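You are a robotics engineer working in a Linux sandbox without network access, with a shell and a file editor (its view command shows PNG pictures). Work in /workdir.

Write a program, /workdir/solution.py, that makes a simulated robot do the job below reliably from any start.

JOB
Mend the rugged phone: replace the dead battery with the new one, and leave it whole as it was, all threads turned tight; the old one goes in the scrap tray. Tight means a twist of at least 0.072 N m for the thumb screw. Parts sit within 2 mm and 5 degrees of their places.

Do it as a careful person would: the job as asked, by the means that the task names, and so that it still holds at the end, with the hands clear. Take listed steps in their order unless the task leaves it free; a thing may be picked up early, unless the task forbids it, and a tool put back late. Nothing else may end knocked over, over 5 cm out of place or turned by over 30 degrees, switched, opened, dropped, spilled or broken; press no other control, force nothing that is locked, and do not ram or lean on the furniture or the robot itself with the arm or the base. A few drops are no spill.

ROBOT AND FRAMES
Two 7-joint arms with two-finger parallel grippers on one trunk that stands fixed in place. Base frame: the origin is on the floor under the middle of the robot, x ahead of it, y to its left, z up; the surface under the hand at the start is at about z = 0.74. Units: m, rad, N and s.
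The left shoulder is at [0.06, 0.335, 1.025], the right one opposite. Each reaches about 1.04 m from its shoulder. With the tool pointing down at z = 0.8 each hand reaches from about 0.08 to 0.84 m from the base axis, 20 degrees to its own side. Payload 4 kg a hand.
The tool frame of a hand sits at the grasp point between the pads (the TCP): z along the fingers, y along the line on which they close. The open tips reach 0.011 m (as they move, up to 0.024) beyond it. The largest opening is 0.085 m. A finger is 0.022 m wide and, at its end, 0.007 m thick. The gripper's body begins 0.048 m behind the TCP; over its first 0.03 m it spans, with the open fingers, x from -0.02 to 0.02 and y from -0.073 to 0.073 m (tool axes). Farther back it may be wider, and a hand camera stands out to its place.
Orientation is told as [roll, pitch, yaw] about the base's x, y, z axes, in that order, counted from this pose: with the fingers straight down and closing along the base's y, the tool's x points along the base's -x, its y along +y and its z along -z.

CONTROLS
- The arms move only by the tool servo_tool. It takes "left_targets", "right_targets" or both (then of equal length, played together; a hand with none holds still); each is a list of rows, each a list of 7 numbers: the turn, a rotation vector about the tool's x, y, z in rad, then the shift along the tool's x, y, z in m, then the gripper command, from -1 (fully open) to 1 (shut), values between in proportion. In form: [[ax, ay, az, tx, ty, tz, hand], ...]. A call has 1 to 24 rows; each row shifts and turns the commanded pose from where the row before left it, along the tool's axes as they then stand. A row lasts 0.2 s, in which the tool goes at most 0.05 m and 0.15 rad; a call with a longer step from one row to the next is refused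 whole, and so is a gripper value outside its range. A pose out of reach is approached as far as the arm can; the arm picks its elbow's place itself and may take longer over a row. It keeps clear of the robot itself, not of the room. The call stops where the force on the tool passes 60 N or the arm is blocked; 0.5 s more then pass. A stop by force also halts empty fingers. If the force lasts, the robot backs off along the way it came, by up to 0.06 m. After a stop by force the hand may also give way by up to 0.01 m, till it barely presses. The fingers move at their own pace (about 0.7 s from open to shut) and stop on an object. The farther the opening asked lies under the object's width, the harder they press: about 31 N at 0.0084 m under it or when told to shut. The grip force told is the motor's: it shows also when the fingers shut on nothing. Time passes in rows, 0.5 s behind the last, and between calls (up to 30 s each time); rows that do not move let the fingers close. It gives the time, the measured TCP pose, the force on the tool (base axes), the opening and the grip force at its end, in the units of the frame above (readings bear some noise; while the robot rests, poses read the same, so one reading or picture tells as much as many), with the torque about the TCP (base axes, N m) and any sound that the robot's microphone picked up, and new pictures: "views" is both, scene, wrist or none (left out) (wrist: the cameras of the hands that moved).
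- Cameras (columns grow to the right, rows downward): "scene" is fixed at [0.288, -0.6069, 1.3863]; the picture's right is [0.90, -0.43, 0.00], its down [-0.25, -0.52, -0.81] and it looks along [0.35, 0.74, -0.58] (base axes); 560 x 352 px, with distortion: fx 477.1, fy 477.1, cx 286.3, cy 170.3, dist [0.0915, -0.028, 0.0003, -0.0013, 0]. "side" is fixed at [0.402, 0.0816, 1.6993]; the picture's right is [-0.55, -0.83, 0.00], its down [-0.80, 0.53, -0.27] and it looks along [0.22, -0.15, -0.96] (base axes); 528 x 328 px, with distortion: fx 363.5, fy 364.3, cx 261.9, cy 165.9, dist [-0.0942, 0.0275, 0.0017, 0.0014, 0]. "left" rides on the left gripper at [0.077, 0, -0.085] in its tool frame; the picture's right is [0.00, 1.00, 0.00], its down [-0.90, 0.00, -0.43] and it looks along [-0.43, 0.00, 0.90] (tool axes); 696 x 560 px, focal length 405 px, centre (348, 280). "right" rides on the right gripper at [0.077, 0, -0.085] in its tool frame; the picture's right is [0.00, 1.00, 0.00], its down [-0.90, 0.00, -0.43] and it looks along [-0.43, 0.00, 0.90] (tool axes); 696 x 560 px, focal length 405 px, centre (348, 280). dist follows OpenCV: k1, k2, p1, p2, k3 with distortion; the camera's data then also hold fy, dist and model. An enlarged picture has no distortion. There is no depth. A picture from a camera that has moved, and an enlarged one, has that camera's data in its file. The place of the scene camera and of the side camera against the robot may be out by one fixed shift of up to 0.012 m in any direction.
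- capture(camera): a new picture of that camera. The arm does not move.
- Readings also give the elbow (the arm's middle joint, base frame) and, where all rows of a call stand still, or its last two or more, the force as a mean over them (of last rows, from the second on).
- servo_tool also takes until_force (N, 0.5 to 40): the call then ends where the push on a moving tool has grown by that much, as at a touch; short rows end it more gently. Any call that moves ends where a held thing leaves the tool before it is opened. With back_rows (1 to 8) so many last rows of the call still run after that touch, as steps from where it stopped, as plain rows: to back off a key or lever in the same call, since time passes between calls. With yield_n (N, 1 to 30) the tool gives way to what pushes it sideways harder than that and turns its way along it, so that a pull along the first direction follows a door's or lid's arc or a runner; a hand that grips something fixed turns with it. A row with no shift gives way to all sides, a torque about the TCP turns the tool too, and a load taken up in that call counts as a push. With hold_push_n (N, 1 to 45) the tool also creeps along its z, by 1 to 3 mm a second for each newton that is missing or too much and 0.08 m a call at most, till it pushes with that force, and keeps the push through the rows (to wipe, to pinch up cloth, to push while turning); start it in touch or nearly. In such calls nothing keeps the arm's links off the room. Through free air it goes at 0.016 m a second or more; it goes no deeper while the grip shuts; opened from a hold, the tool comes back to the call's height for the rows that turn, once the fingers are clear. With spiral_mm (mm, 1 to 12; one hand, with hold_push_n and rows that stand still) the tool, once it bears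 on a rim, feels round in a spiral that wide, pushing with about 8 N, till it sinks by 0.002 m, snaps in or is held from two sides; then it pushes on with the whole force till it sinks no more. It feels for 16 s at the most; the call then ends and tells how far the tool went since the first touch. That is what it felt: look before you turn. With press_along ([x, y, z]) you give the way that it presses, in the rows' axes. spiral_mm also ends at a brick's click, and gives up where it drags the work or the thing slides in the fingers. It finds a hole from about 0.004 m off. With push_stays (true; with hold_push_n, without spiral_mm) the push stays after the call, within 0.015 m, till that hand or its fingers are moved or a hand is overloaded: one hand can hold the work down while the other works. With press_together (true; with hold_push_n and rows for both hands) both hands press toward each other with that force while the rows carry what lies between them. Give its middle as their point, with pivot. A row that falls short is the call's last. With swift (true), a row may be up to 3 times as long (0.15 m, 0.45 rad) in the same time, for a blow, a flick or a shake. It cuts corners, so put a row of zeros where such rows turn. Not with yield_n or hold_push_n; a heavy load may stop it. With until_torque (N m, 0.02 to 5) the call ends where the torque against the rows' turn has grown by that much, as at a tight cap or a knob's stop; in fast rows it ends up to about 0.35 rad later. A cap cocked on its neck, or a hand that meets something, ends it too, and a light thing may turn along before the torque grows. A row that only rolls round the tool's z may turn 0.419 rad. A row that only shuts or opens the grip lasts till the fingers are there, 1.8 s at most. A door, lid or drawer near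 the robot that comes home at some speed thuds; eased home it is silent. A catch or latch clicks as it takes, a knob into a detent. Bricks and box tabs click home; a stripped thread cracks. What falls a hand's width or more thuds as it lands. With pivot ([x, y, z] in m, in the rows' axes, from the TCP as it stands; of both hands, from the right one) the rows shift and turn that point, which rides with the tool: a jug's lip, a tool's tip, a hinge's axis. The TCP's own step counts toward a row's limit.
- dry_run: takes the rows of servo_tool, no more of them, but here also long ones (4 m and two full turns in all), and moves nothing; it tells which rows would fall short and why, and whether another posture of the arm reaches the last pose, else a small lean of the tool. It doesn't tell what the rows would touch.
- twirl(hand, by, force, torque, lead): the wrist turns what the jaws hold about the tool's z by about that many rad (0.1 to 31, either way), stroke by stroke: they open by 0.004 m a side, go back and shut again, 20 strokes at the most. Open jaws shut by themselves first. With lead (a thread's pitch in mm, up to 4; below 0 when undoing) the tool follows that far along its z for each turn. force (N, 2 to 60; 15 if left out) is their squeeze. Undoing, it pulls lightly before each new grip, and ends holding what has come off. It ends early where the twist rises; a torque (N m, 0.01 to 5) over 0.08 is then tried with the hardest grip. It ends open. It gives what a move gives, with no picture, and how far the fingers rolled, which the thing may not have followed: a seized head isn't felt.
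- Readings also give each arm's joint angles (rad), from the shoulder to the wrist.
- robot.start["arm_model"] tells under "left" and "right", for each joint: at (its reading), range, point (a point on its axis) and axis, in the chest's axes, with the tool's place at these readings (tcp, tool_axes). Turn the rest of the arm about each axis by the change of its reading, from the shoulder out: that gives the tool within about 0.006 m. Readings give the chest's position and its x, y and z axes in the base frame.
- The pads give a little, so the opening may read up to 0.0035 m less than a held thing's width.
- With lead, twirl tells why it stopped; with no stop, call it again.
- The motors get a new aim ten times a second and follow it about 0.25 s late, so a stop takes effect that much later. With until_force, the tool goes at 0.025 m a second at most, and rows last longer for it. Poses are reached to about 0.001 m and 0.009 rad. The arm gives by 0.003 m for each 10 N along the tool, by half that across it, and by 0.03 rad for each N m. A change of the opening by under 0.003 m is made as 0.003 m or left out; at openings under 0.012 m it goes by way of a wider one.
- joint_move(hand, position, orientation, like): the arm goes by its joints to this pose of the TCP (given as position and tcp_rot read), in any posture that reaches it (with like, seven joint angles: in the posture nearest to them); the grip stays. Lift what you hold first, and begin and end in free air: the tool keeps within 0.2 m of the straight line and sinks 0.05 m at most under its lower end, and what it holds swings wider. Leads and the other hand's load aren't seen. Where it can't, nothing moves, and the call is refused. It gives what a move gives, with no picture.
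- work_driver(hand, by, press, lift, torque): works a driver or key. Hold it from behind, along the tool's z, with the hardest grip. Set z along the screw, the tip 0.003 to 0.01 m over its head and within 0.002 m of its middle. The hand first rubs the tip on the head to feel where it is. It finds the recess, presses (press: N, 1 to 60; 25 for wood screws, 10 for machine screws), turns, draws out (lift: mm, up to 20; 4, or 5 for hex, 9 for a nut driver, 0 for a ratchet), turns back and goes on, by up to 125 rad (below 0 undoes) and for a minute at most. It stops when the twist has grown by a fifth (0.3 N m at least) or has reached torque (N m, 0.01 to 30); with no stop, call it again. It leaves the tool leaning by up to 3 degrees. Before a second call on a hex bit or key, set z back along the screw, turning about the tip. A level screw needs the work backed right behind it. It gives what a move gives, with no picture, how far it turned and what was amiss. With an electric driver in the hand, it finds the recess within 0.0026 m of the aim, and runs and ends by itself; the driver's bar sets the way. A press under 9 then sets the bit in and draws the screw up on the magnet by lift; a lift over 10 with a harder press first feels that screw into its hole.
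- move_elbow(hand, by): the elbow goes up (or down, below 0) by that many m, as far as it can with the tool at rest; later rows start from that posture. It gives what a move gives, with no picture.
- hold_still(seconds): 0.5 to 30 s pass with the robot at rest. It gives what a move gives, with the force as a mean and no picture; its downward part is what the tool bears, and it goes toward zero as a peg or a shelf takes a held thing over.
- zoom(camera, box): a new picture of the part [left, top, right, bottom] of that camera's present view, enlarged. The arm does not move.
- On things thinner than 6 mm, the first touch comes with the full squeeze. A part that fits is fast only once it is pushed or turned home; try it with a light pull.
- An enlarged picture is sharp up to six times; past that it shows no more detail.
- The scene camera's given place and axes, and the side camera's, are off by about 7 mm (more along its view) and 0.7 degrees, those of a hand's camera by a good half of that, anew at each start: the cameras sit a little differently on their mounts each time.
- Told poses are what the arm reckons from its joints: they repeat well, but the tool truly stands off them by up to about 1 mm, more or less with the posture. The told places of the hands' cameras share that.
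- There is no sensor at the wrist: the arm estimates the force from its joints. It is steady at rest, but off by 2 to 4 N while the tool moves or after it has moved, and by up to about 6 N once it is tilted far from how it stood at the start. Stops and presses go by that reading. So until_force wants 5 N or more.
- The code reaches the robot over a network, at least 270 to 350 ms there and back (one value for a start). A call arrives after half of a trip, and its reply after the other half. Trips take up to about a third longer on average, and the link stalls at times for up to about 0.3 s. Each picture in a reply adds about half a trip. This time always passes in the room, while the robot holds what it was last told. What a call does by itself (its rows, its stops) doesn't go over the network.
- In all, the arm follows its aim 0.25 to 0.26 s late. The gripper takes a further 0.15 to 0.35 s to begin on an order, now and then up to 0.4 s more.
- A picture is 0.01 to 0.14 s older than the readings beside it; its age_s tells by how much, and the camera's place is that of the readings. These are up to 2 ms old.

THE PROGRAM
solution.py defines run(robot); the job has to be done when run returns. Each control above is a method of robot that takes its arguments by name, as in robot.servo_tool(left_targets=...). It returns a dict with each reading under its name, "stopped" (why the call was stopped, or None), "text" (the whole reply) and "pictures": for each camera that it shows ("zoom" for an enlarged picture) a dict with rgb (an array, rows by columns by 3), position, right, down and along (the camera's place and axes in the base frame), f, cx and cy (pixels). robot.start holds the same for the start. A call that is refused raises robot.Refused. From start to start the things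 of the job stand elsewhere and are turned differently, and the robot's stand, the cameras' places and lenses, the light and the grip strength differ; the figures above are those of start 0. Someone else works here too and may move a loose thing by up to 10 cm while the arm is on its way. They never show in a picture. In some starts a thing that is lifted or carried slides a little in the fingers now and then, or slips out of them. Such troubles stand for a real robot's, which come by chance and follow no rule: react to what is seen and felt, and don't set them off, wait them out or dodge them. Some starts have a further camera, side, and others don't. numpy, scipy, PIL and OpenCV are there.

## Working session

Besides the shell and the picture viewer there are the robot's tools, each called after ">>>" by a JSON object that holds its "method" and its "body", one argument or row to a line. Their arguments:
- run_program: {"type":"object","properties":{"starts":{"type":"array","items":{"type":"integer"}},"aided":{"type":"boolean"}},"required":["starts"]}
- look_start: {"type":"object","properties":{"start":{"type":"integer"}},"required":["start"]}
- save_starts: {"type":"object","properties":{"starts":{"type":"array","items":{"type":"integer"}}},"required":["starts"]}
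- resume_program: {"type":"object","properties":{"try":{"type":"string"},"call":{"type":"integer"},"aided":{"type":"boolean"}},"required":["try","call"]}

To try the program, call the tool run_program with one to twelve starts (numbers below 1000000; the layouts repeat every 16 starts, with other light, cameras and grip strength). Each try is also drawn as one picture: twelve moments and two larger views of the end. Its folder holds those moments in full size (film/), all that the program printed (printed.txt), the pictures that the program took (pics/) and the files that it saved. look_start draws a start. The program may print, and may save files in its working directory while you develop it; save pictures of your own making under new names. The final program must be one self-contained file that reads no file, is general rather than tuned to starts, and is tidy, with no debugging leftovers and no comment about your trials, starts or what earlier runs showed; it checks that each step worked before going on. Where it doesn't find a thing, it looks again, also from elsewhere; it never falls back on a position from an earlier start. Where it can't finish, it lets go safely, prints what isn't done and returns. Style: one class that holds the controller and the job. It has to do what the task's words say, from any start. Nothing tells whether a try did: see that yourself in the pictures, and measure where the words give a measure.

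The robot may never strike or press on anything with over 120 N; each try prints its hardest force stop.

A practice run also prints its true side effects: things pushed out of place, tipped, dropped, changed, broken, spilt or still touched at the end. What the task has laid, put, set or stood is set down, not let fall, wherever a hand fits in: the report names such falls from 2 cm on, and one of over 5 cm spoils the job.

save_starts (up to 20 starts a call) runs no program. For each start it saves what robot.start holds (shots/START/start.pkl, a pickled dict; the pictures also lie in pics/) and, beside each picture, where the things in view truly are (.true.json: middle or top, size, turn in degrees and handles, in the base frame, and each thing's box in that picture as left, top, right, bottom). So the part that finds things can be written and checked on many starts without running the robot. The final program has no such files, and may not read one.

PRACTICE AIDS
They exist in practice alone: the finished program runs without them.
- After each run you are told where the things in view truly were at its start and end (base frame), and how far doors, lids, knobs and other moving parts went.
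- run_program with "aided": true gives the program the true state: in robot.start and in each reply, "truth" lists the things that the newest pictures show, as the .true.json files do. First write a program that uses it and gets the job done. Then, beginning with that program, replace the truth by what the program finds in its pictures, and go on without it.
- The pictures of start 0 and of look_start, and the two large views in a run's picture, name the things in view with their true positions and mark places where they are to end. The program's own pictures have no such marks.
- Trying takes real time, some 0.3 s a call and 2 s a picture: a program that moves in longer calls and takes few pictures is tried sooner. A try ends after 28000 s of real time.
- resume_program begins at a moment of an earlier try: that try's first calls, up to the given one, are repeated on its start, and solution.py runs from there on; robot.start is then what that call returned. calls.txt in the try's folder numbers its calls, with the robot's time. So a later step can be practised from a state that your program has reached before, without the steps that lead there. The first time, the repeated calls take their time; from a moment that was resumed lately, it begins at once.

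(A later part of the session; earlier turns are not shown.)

```bash
cd /workdir && wc -l job.py && sed -n 1,520p job.py
```

```text
1032 job.py
"""Replace the battery of a rugged phone that lies in a jig.

The right hand does the work and looks with its own camera; the left hand holds the phone
down while the clips are pulled. The two thumb screws stay standing in the cover.

A hand's stance is (x, y, z, yaw, lean, roll): the point between its shut fingertips, its heading
(the way its camera looks), and how far its wrist is tipped toward that heading and sideways.
A part's frame lies in the middle of its top face. The phone's frame lies in the middle of
the bay, level with the rim, with x toward the phone's lenses.
"""
from collections import namedtuple

import cv2
import numpy as np
from scipy.optimize import least_squares
from scipy.spatial.transform import Rotation

PI = np.pi
View = namedtuple('View', 'rgb camera focal centre')
Part = namedtuple('Part', 'name size colour outline marks seat turn depth entry')


class Trouble(Exception):
    """A step has not worked."""


# ---------------------------------------------------------------------------- geometry

def frame(x=0.0, y=0.0, z=0.0, yaw=0.0, pitch=0.0, roll=0.0):
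    pose = np.eye(4)
    pose[:3, :3] = Rotation.from_euler('xyz', [roll, pitch, yaw]).as_matrix()
    pose[:3, 3] = x, y, z
    return pose


def placed(pose, points):
    return np.asarray(points, float) @ pose[:3, :3].T + pose[:3, 3]


def heading(pose):
    return np.arctan2(pose[1, 0], pose[0, 0])


def tilt(pose):
    return np.arccos(min(1.0, pose[2, 2]))


def nearest_angle(angle, near, period=2 * PI):
    return angle - period * np.round((angle - near) / period)


def stance_at(point, yaw, lean=0.0):
    return np.array([*point, yaw, lean, 0.0])


def stance_of(pose, near_yaw):
    roll, lean, yaw = Rotation.from_matrix(pose[:3, :3]).as_euler('xyz')
    return np.array([*pose[:3, 3], nearest_angle(yaw, near_yaw), lean, roll])


def up(height, normal=(0, 0, 1)):
    """The change of a stance that lifts it by a height, upright or along a normal."""
    return np.r_[height * np.array(normal), 0.0, 0.0, 0.0]


# ---------------------------------------------------------------------------- the robot

TIP = 0.024                         # from the TCP to the shut fingertips
TOOL = frame(z=TIP, pitch=PI)       # the tool's frame in the hand's frame
SHOULDER = np.array([0.06, -0.335, 1.025])
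WRIST, REACH = 0.3335, 0.716        # fingertips to wrist; right shoulder to wrist at the most
CAMERA = frame(-0.077, 0, 0.109, PI / 2, 0, PI - 0.4454)   # right, down and along, in the hand's frame
WIDE = 0.085
LEFT_REST, RIGHT_READY = stance_at((0.38, 0.28, 1.03), 2.1), stance_at((0.48, -0.22, 1.02), -0.2)
LEFT_RESTING = [0.2, 0.1, 0, 1.8, 0, 1.3, 0.8]                  # joint angles
LEFT_HOLDING = [0.35, 0.85, 0, 2.1, 0.6, -0.95, -0.1]           # elbow in, clear of the wall
RIGHT_WORKING = [-0.3, 0.5, -0.95, 1.45, 0.42, 1.42, 2.3]       # elbow out, the wrist free to roll


def tip_rise(opening, lean=0.0):
    """How far the fingers' lowest corner stands above the stance's point."""
    rise = np.interp(opening, [0.016, 0.03, 0.045, 0.055, 0.065, 0.075, 0.085],
                     [0.0, 0.0007, 0.0026, 0.0043, 0.0066, 0.0096, 0.0133])
    return rise * np.cos(lean) - 0.011 * abs(np.sin(lean))


def stretch(stance):
    return np.linalg.norm(placed(frame(*stance), [0, 0, WRIST]) - SHOULDER)


def bearing(point):
    return np.arctan2(point[1] - SHOULDER[1], point[0] - SHOULDER[0])


def within_reach(point, yaw):
    """The most upright stance at a point that the right arm reaches."""
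    side = -1 if np.cos(yaw - bearing(point)) > 0 else 1
    stances = [stance_at(point, yaw, side * lean) for lean in np.arange(0, 0.7, 0.02)]
    return next((s for s in stances if stretch(s) <= REACH), min(stances, key=stretch))


def drawn_in(stance):
    """A stance, pulled level toward the right shoulder as far as the arm's reach needs."""
    wrist = placed(frame(*stance), [0, 0, WRIST]) - SHOULDER
    excess = max(0.0, 1 - np.sqrt(REACH ** 2 - wrist[2] ** 2) / np.linalg.norm(wrist[:2]))
    return stance - np.r_[excess * wrist[:2], 0, 0, 0, 0]


def roll_range(point):
    """The headings between which the right wrist rolls freely over a point."""
    return bearing(point) - 5.75, bearing(point) - 0.15


def line(start, goal, step, turn=0.14):
    """Stances from start (left out) to goal, at most a step and a turn apart."""
    change = goal - start
    count = max((np.linalg.norm(change[:3]) + TIP * np.linalg.norm(change[4:])) / step, np.linalg.norm(change[3:]) / turn)
    return list(np.linspace(start, goal, int(count) + 2)[1:])


def stroke_on(axis):
    """The stances of one stroke round an upright screw, by rising heading; the tips end at axis."""
    strokes = []
    for lean in (0, 0.2, 0.25, 0.3, 0.35, 0.4, 0.45):
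        aside = 0.005 if lean else 0.0
        stances = [stance_at(axis - [aside * np.cos(yaw), aside * np.sin(yaw), tip_rise(HEAD, lean)], yaw, lean)
                   for yaw in np.arange(*roll_range(axis), 0.147 if lean else 0.399)]
        strokes.append([stance for stance in stances if stretch(stance + up(0.004)) <= REACH])
        if len(strokes[-1]) >= 15:
            break
    return max(strokes, key=len)


# ---------------------------------------------------------------------------- the things

def box_edge(x, z, length, width, tone):
    """Rows of point, outward normal and tone: the mix of R, G and B that falls outward."""
    rows = []
    for nx, ny, half, run in ((1, 0, length, width), (-1, 0, length, width),
                              (0, 1, width, length), (0, -1, width, length)):
        for t in np.linspace(0.0012 - run / 2, run / 2 - 0.0012, int(run / 0.002) + 1):
            rows.append([x + nx * half / 2 - ny * t, ny * half / 2 + nx * t, z, nx, ny, 0, *tone])
    return np.array(rows)


def ring_edge(x, z, radius, tone):
    return np.array([[x + radius * np.cos(a), radius * np.sin(a), z, np.cos(a), np.sin(a), 0, *tone]
                     for a in np.arange(20) * PI / 10])


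SCREW_X, HEAD, HEAD_HEIGHT, PITCH = 0.0591, 0.016, 0.009, 0.0007
THREAD, TURNS = 0.0035, 6.2         # how far a freed screw stands out; the turns that free it, with some to spare
TIGHT = 0.1                         # the twist at which a screw is taken to be tight
CARRY = 0.019                       # of the fingertips over the phone's rim, with a part in the hand
MAT_Z, TABLE_Z = -0.0255, -0.0295   # below the phone's rim
NOMINAL_RIM = 0.769
LEVEL = 0.06                        # the tilt up to which a part counts as lying flat
STRIPES = np.vstack([box_edge(0.011 * i, 0.0008, 0.004, 0.04, (-1, 0, 0)) for i in range(-3, 4)])
OPEN_PHONE = np.vstack([ring_edge(SCREW_X, 0, 0.0025, (0, 0, -1)), ring_edge(-SCREW_X, 0, 0.0025, (0, 0, -1)),
                        box_edge(0, 0, 0.1068, 0.0468, (0, 0, -1))])
SCREW_HOLE = ring_edge(0, 0, 0.0025, (0, 0, -1))
BRACKET_EDGE = box_edge(0, 0, 0.0118, 0.0539, (0.7, 0.3, 0))
CONNECTOR_EDGE = box_edge(0, 0, 0.0359, 0.0149, (1, -0.3, -0.7))
COVER_EDGE = np.vstack([STRIPES, box_edge(0, 0, 0.134, 0.058, (1, 0, -1))])
LABEL_X, LABEL_SIZE = -0.0173, (0.0105, 0.0355)
NEW_LABEL = box_edge(LABEL_X, 0.0002, *LABEL_SIZE, (1, 0, 0))
DEAD_LABEL = box_edge(LABEL_X, 0.0002, *LABEL_SIZE, (1, -1, 0))

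# marks: the edges that show best; seat: x and z in the phone's frame; turn: the hand's heading against the
# part's; depth: of the fingertips below the top face; entry: the height over the seat where it can first catch.
COVER = Part('cover', (0.134, 0.058, 0.0109), 'orange', COVER_EDGE, COVER_EDGE, (0, 0.0053), -PI, 0.0045, 0.0063)
BRACKET = Part('bracket', (0.012, 0.054, 0.005), 'white', BRACKET_EDGE, BRACKET_EDGE,
               (-0.012, -0.0005), -1.5 * PI, 0.0042, 0.0058)
CONNECTOR = Part('connector', (0.036, 0.015, 0.008), 'warm', CONNECTOR_EDGE, CONNECTOR_EDGE,
                 (0.0281, -0.0005), -PI, 0.0043, 0.004)
NEW_BATTERY = Part('new battery', (0.054, 0.045, 0.007), 'green',
                   np.vstack([NEW_LABEL, box_edge(0, 0, 0.054, 0.045, (-0.3, 1, -0.5))]), NEW_LABEL,
                   (-0.008, -0.0056), -0.5 * PI, 0.0045, 0.013)
DEAD_BATTERY = NEW_BATTERY._replace(
    name='dead battery', colour='grey', marks=DEAD_LABEL,
    outline=np.vstack([DEAD_LABEL, DEAD_LABEL, box_edge(0, 0, 0.054, 0.045, (0, 0, 0))]))
TRAY = Part('scrap tray', (0.11, 0.13, 0.026), 'red', *[None] * 6)
MAT = Part('mat', (0.216, 0.216, 0.004), 'blue', *[None] * 6)
CLIPS = (BRACKET.name, CONNECTOR.name)
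BATTERIES = {DEAD_BATTERY.name: 'red', NEW_BATTERY.name: 'white'}   # with the colours of their labels
SURVEY = ((-0.05, -0.05, 0, 0.22), (0, -0.09, 0, 0.19), (0, 0.09, 0, 0.19), (0, 0, 0, 0.15),    # aim, heading and height
          (0, 0, -0.5 * PI, 0.15), (-0.08, 0, -0.5 * PI, 0.19), (0, 0, -1.5 * PI, 0.15),
          (-0.03, -0.03, -PI, 0.19), (0, 0.08, -PI, 0.17), (0, -0.08, -PI, 0.17), (0, 0, -PI, 0.15))
SEARCH = 0.00065 * np.array([(0, 0), (0, -1), (0, 1), (-1, 0), (1, 0), (-1, -1), (1, 1), (1, -1), (-1, 1), (0, 0),
                             (0, -2), (0, 2), (-2, 0), (2, 0), (-1, -2), (1, 2), (1, -2), (-1, 2)])


# ---------------------------------------------------------------------------- seeing

def project(view, points):
    local = (points - view.camera[:3, 3]) @ view.camera[:3, :3]
    return view.centre + view.focal * local[..., :2] / np.maximum(local[..., 2:], 1e-3)


def sample(image, pixels, outside=0):
    pixels = np.clip(pixels, -1e4, 1e4).astype(np.float32)
    return cv2.remap(image, pixels[..., 0], pixels[..., 1], cv2.INTER_LINEAR, borderValue=outside)


def ground_grid(centre, half, z, step=0.002):
    offsets = np.arange(-half, half + step / 2, step)
    x, y = np.meshgrid(centre[0] + offsets, centre[1] + offsets, indexing='ij')
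    return np.stack([x, y, np.full_like(x, z)], -1)


def colour_map(rgb, colour):
    """1 where the picture has the colour, -1 where it has another, 0 where it is too dark to tell."""
    r, g, b = cv2.GaussianBlur(rgb, (0, 0), 1.0).transpose(2, 0, 1)
    value = np.maximum(np.maximum(r, g), b)
    light = np.percentile(value[::8, ::8], 75)
    mask = {'orange': (g < 0.82 * r) & (b < 0.62 * r) & (g - b > 0.14 * r),
            'warm': (g < 0.88 * r) & (b < 0.8 * r) & (g - b > 0.04 * r),
            'grey': (np.minimum(r, b) > 0.78 * value) & (value < 0.72 * light),
            'red': (g < 0.62 * r) & (g - b < 0.12 * r),
            'green': (g > 1.2 * r) & (g > 1.08 * b),
            'blue': (b > 1.15 * g) & (b > 1.5 * r),
            'white': (b > 0.88 * r) & (r > 0.72 * b) & (r > 0.7 * light),
            'table': (r > 0.85 * g) & (g > 0.8 * r) & (b < g) & (b > 0.6 * g) & (g > 0.45 * light)}[colour]
    return np.where(mask & (value > 0.2 * light), 1, np.where(value > 0.4 * light, -1, 0)).astype(np.float32)


def inside(points, pose, length, width):
    local = (points - pose[:3, 3]) @ pose[:3, :3]
    return (abs(local[..., 0]) <= length / 2) & (abs(local[..., 1]) <= width / 2)


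def spot(view, part, centre, half, z, count=1, penalty=1):
    """The best matches of a part's coloured top at height z, as (score, pose); its colour round it counts against."""
    length, width = part.size[:2]
    grid = ground_grid(centre, half + length / 2, z)
    colours = sample(colour_map(view.rgb, part.colour), project(view, grid))
    if part.name in BATTERIES:      # fill in what is printed on it
        colours = cv2.morphologyEx(colours, cv2.MORPH_CLOSE, np.ones((2 * round(80 * min(length, width)) + 1,) * 2))
    stencil = ground_grid((0, 0), 0.002 * np.ceil(np.hypot(length, width) / 0.004 + 6), 0)
    yaws = np.arange(-15, 15) * PI / 30
    scores = []
    for yaw in yaws:
        core = inside(stencil, frame(yaw=yaw), length, width).astype(np.float32)
        band = inside(stencil, frame(yaw=yaw), length + 0.02, width + 0.02) - core
        scores.append(cv2.filter2D(colours, -1, core / core.sum(), borderType=cv2.BORDER_CONSTANT)
                      - cv2.filter2D(colours.clip(0), -1, penalty * band / band.sum(), borderType=cv2.BORDER_CONSTANT))
    scores = np.array(scores)
    matches = []
    for _ in range(count):
        k, i, j = np.unravel_index(scores.argmax(), scores.shape)
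        matches.append((scores[k, i, j], frame(*grid[i, j], yaws[k])))
        scores[:, np.linalg.norm(grid - grid[i, j], axis=-1) < max(length, width) / 2] = -1
    return matches


def image_normals(view, outline, pose):
    points, outward = placed(pose, outline[:, :3]), outline[:, 3:6] @ pose[:3, :3].T
    pixels = project(view, points)
    along = project(view, points + 1e-4 * np.cross(pose[:3, 2], outward)) - pixels
    normals = along[:, ::-1] * [1, -1] / np.linalg.norm(along, axis=1, keepdims=True)
    return pixels, normals * np.sign(((project(view, points + 1e-4 * outward) - pixels) * normals).sum(1))[:, None]


def contrast(fall, tone):
    """How much a tone falls across an edge; where none is given, how much the colour changes."""
    return np.where(tone.any(-1), (fall * tone).sum(-1), abs(fall).mean(-1))


def snap(view, outline, pose, span, turn=0.06):
    """Shifts and turns a pose in its own plane to where the outline meets the most edges."""
    soft = cv2.GaussianBlur(view.rgb, (0, 0), 1.2)
    shifts = ground_grid((0, 0), span, 0, 0.0008).reshape(-1, 1, 3)
    best = []
    for yaw in np.linspace(-turn, turn, 2 * int(np.ceil(turn / 0.03)) + 1):
        turned = pose @ frame(yaw=yaw)
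        normals = image_normals(view, outline, turned)[1]
        pixels = project(view, placed(turned, outline[:, :3] + shifts))
        fall = contrast(sample(soft, pixels - 1.5 * normals) - sample(soft, pixels + 1.5 * normals), outline[:, 6:])
        score = (fall / (abs(fall) + 20)).mean(1)
        best.append((score.max(), turned @ frame(*shifts[score.argmax(), 0])))
    return max(best, key=lambda match: match[0])[1]


def find_edges(view, outline, pose, reach):
    """For each outline point: the edge near it in the picture, its normal, and whether it is clear."""
    pixels, normals = image_normals(view, outline, pose)
    steps = np.arange(-reach - 1.5, reach + 1.6, 0.5)
    line = pixels[:, None] + steps[:, None] * normals[:, None]
    profile = sum(sample(view.rgb, line + side * normals[:, None, ::-1] * [1, -1]) for side in (-1, 0, 1)) / 3
    fall = contrast(profile[:, :-4] - profile[:, 4:], outline[:, None, 6:])
    rows, peak = np.arange(len(fall)), fall[:, 1:-1].argmax(1) + 1
    before, top, after = fall[rows, peak - 1], fall[rows, peak], fall[rows, peak + 1]
    offset = steps[peak + 2] + 0.25 * np.clip((before - after) / np.minimum(before - 2 * top + after, -1e-6), -2, 2)
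    in_view = (pixels > 8).all(1) & (pixels < np.array(view.rgb.shape[1::-1]) - 8).all(1)
    return pixels + offset[:, None] * normals, normals, in_view & (top > 7) & (top >= before) & (top >= after)


def misfit(view, outline, pose, edges):
    pixels, normals, clear = edges
    return ((project(view, placed(pose, outline[:, :3])) - pixels) * normals).sum(1)[clear]


FLAT = np.array([3e-3, 3e-3, 1e-6, 0.1, 1e-5, 1e-5])
LYING = np.array([5e-3, 5e-3, 5e-3, 0.1, 1e-5, 1e-5])
FREE = np.array([5e-3, 5e-3, 5e-3, 0.1, 0.1, 0.1])


def fit(view, outline, start, slack):
    """The pose that lays an outline on its edges, and the share of the outline that then agrees."""
    change = np.zeros(6)
    for reach in (3.5, 2.5, 2):
        edges = find_edges(view, outline, start @ frame(*change * slack), reach)
        change = least_squares(lambda c: np.r_[misfit(view, outline, start @ frame(*c * slack), edges), 0.5 * c],
                               change, loss='cauchy', f_scale=0.5, max_nfev=25).x
    pose = start @ frame(*change * slack)
    return pose, (abs(misfit(view, outline, pose, edges)) < 1).sum() / len(outline)


def match(view, part, rough):
    """Fits a part from a rough pose: lying flat, unless a tilt explains the picture clearly better."""
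    level = frame(*rough[:3, 3], heading(rough))
    flat = fit(view, part.outline, snap(view, part.outline, level, 0.005), LYING)
    starts = [flat[0], snap(view, part.outline, rough, 0.003, 0)]
    if 0.3 < flat[1] < 0.8:
        starts += [snap(view, part.outline, flat[0] @ frame(0, 0, 0, 0, *slope), 0.004, 0.03)
                   for slope in ((0.35, 0), (-0.35, 0), (0, 0.35), (0, -0.35))]
    tilted = max((fit(view, part.outline, start, FREE) for start in starts), key=lambda found: found[1])
    return tilted if tilted[1] > flat[1] + 0.1 else flat


def right_way(view, pose):
    """Tells whether a battery's body lies on that side of its label on which a pose has it."""
    def colours(offsets):
        points = [[(LABEL_X + x, y, 0) for y in np.linspace(-0.016, 0.016, 17)] for x in offsets]
        return sample(view.rgb, project(view, placed(pose, points)))

    body = np.median(colours((-0.0075, 0.0075)), axis=(0, 1))
    here, opposite = (np.median(abs(colours(way * np.arange(0.012, 0.042, 0.002)) - body).sum(-1)) for way in (1, -1))
    return here < opposite


def rough_poses(view, part, near, half):
    """Where a part may lie: at a pose, or at its height and up to a distance from it."""
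    yield near
    for score, patch in spot(view, part, near[:3, 3], half, near[2, 3], count=3):
        yaw = nearest_angle(heading(patch), heading(near), PI)
        if score > 0.25:
            yield from (frame(*patch[:3, 3], yaw + way * PI / 2) for way in range(4 if part.name in BATTERIES else 1))
    if part.name in BATTERIES:
        label = part._replace(size=LABEL_SIZE, colour=BATTERIES[part.name])
        for score, patch in spot(view, label, near[:3, 3], half + 0.02, near[2, 3], count=3, penalty=3):
            if score > 0.1:
                yield from (patch @ frame(yaw=way) @ frame(-LABEL_X) for way in (0, PI))


def recognise(view, part, near, half):
    """Finds a part at the height of a pose and up to a distance from it; gives its pose, or None."""
    best, best_share = None, 0.6
    for rough in rough_poses(view, part, near, half):
        pose, share = match(view, part, rough)
        if share > best_share and (part.name not in BATTERIES or right_way(view, pose)):
            best, best_share = pose, share
        if best_share > 0.9:
            break
    return best


def slide_along(view, marks, pose, direction):
    """How far a part lies off a pose in one direction, by the edges that face that way; None if unseen."""
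    marks = marks[marks[:, 3:6] @ pose[:3, :3].T @ direction > 0.9]
    shifts = np.arange(-0.0045, 0.0045, 0.00005)
    points = placed(pose, marks[:, :3]) + shifts[:, None, None] * direction
    soft = cv2.GaussianBlur(view.rgb, (0, 0), 1.0)
    inner, outer = (sample(soft, project(view, points + side * direction)) for side in (-0.0004, 0.0004))
    fall = ((inner - outer) * marks[:, 6:]).sum(-1).mean(1)
    return shifts[fall.argmax()] if fall.max() > 8 else None


def free_spots(view, centre, half, z, size, colour, count):
    """Separate places of a given size where nothing lies; those of the colour and near the centre first."""
    grid = ground_grid(centre, half, z)
    pixels = project(view, grid)
    soft = cv2.GaussianBlur(np.log(view.rgb + 20), (0, 0), 1.5)
    slope = np.hypot(*np.gradient(soft, axis=(0, 1))).max(-1).astype(np.float32)
    ground = np.maximum(colour_map(view.rgb, 'blue'), colour_map(view.rgb, 'table'))
    taken = (sample(slope, pixels, 1) > 0.03) | (sample(ground, pixels) < 0.5)
    other = sample(colour_map(view.rgb, colour), pixels) < 0.5
    window = (int(size[1] / 0.002), int(size[0] / 0.002))
    cost = (cv2.blur(30 * taken + 0.3 * other, window, borderType=cv2.BORDER_REPLICATE)
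            + np.linalg.norm(grid[..., :2] - centre[:2], axis=-1))
    spots = []
    for _ in range(count):
        spots.append(grid[np.unravel_index(cost.argmin(), cost.shape)])
        cost[(abs(grid - spots[-1])[..., :2] < 0.85 * np.array(size)).all(-1)] = np.inf
    return spots


def corrected(view, fix):
    return view._replace(camera=view.camera @ frame(*fix))


def calibrate(views, poses, z):
    """The hand camera's mounting error and the cover's pose, from views of its stripes at height z."""
    scale = np.array([1e-3] * 3 + [3e-3] * 3 + [1e-3, 1e-3, 3e-3, 1e-4])
    edges = [find_edges(view, STRIPES, pose, 2) for view, pose in zip(views, poses)]

    def unpack(unknowns):
        values = unknowns * scale
        outline = STRIPES + np.pad(STRIPES[:, 3:6] * values[9], ((0, 0), (0, 6)))
        return values[:6], frame(*poses[-1][:2, 3] + values[6:8], z, heading(poses[-1]) + values[8]), outline

    def errors(unknowns):
        fix, cover, outline = unpack(unknowns)
        return [misfit(corrected(view, fix), outline, cover, found) for view, found in zip(views, edges)]

    solved = least_squares(lambda unknowns: np.concatenate(errors(unknowns) + [0.1 * unknowns[:6]]),
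                           np.zeros(10), loss='soft_l1', f_scale=0.3).x
    return *unpack(solved)[:2], max(np.median(abs(error)) for error in errors(solved))


# ---------------------------------------------------------------------------- the job

class Mender:
    """The controller and the job."""

    def __init__(self, robot):
        self.robot, self.reply = robot, robot.start
        self.opening = {'left': WIDE, 'right': WIDE}
        self.stance, self.aim = {}, {}
        for hand in self.opening:
            self.follow(hand)
        self.camera_fix = np.zeros(6)
        self.phone = frame(0.64, -0.05, NOMINAL_RIM)
        self.places = {}            # where each thing was last seen or put
        self.spots = []             # free places to put things down
        self.load = None            # the part in the right hand
        self.held = None            # its pose in the hand's frame
        self.holding_phone = False
        self.undone = {1: 0.0, -1: 0.0}   # turns, for the far and the near screw
        self.head_top = {}          # of each screw when it is tight
        self.snapped = False

    # ------------------------------------------------------------------------ moving

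    def hand_pose(self, hand='right'):
        roll, pitch, yaw = self.reply[hand + '_tcp_rot']
        return frame(*self.reply[hand + '_position'], yaw, pitch, roll) @ frame(z=-TIP)

    def follow(self, hand):
        """Goes on from where the hand really is."""
        pose = self.hand_pose(hand)
        self.aim[hand] = pose @ TOOL
        self.stance[hand] = stance_of(pose, np.mean(roll_range(pose[:3, 3])) if hand == 'right' else 1.0)

    def play(self, steps, hand='right', **options):
        """Runs (stance, opening) pairs as rows; tells whether the arm got through them all."""
        for first in range(0, len(steps), 24):
            batch, rows = steps[first:first + 24], []
            path = np.array([self.stance[hand]] + [stance for stance, _ in batch])
            for stance, opening in batch:
                change = np.linalg.inv(self.aim[hand]) @ frame(*stance) @ TOOL
                row = np.r_[Rotation.from_matrix(change[:3, :3]).as_rotvec(), change[:3, 3]]
                row = np.where(abs(row) < [3e-4] * 3 + [1e-4] * 3, 0, row.round(4))
                change[:3, :3], change[:3, 3] = Rotation.from_rotvec(row[:3]).as_matrix(), row[3:]
                self.aim[hand] = self.aim[hand] @ change
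                rows.append([*row.tolist(), float(np.clip(1 - 2 * opening / WIDE, -1, 1))])
            self.stance[hand], self.opening[hand] = batch[-1]
            self.reply = self.robot.servo_tool(**{hand + '_targets': rows}, **options)
            self.snapped |= any(text.startswith('heard') and 'snap' in text for text in self.reply['text'].splitlines())
            stopped = self.reply['stopped'] or ('out of reach' if 'out of reach' in self.reply['text'] else '')
            if stopped:
                self.follow(hand)
            if "row's line" in stopped:
                way = np.linspace(path[:-1], path[1:], 200).reshape(-1, 6)
                self.stance[hand] = way[np.linalg.norm((way - self.stance[hand]) * np.repeat([1, 0.2], 3), axis=1).argmin()]
                self.aim[hand] = frame(*self.stance[hand]) @ TOOL
            if self.load and ('left the tool' in stopped or self.reply['right_width'] < self.opening['right'] + 0.004):
                self.lose_load()
            if stopped:
                return False
        return True

    def trim(self, share):
        """Lets the next rows make up for a share of the right hand's level error."""
        self.aim['right'][:2, 3] += share * (self.reply['right_position'] - self.aim['right'][:3, 3])[:2]

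    def move(self, *path, hand='right', opening=None, step=0.04, turn=0.14, **options):
        """Goes through stances in straight lines, and comes to rest at each."""
        opening = self.opening[hand] if opening is None else opening
        stances = []
        for start, goal in zip((self.stance[hand], *path), path):
            if abs(goal - start).max() > 1e-4 or goal is path[-1]:
                stances += line(start, goal, step, turn) + [goal]
        if hand == 'right':
            stances = [drawn_in(stance) for stance in stances]
        return self.play([(stance, opening) for stance in stances], hand, **options)

    def travel(self, goal, opening=None, exact=True):
        """Takes the right hand to a stance by a way that clears the things on the table."""
        clear = self.phone[2, 3] + (CARRY if self.load else 0.035)
        here = self.stance['right']
        path = [here + up(max(0, clear - here[2])), goal + up(max(0, clear - goal[2])), goal]
        pace = {} if self.load else dict(step=0.05, turn=0.42, swift=True)
        if not self.move(*path, opening=opening, **pace) and (exact or self.reply['stopped']):
            raise Trouble('the right hand did not get through: ' + (self.reply['stopped'] or 'out of reach'))
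        self.aim['right'][:3, 3] += 0.4 * (self.reply['right_position'] - self.aim['right'][:3, 3])

    def swing(self, hand, stance, posture):
        """Takes a hand to a stance by its joints, into a given posture."""
        self.reply = self.robot.joint_move(hand=hand, position=(frame(*stance) @ TOOL)[:3, 3].tolist(),
                                           orientation=[0.0, float(stance[4]), float(stance[3])], like=posture)
        self.follow(hand)
        if self.reply['stopped']:
            raise Trouble(f'the {hand} hand did not get through: ' + self.reply['stopped'])

    def rise(self, height, step=0.004, hand='right'):
        return self.move(self.stance[hand] + up(height), hand=hand, step=step)

    def grip(self, opening, hand='right'):
        self.play([(self.stance[hand], opening)], hand)
```

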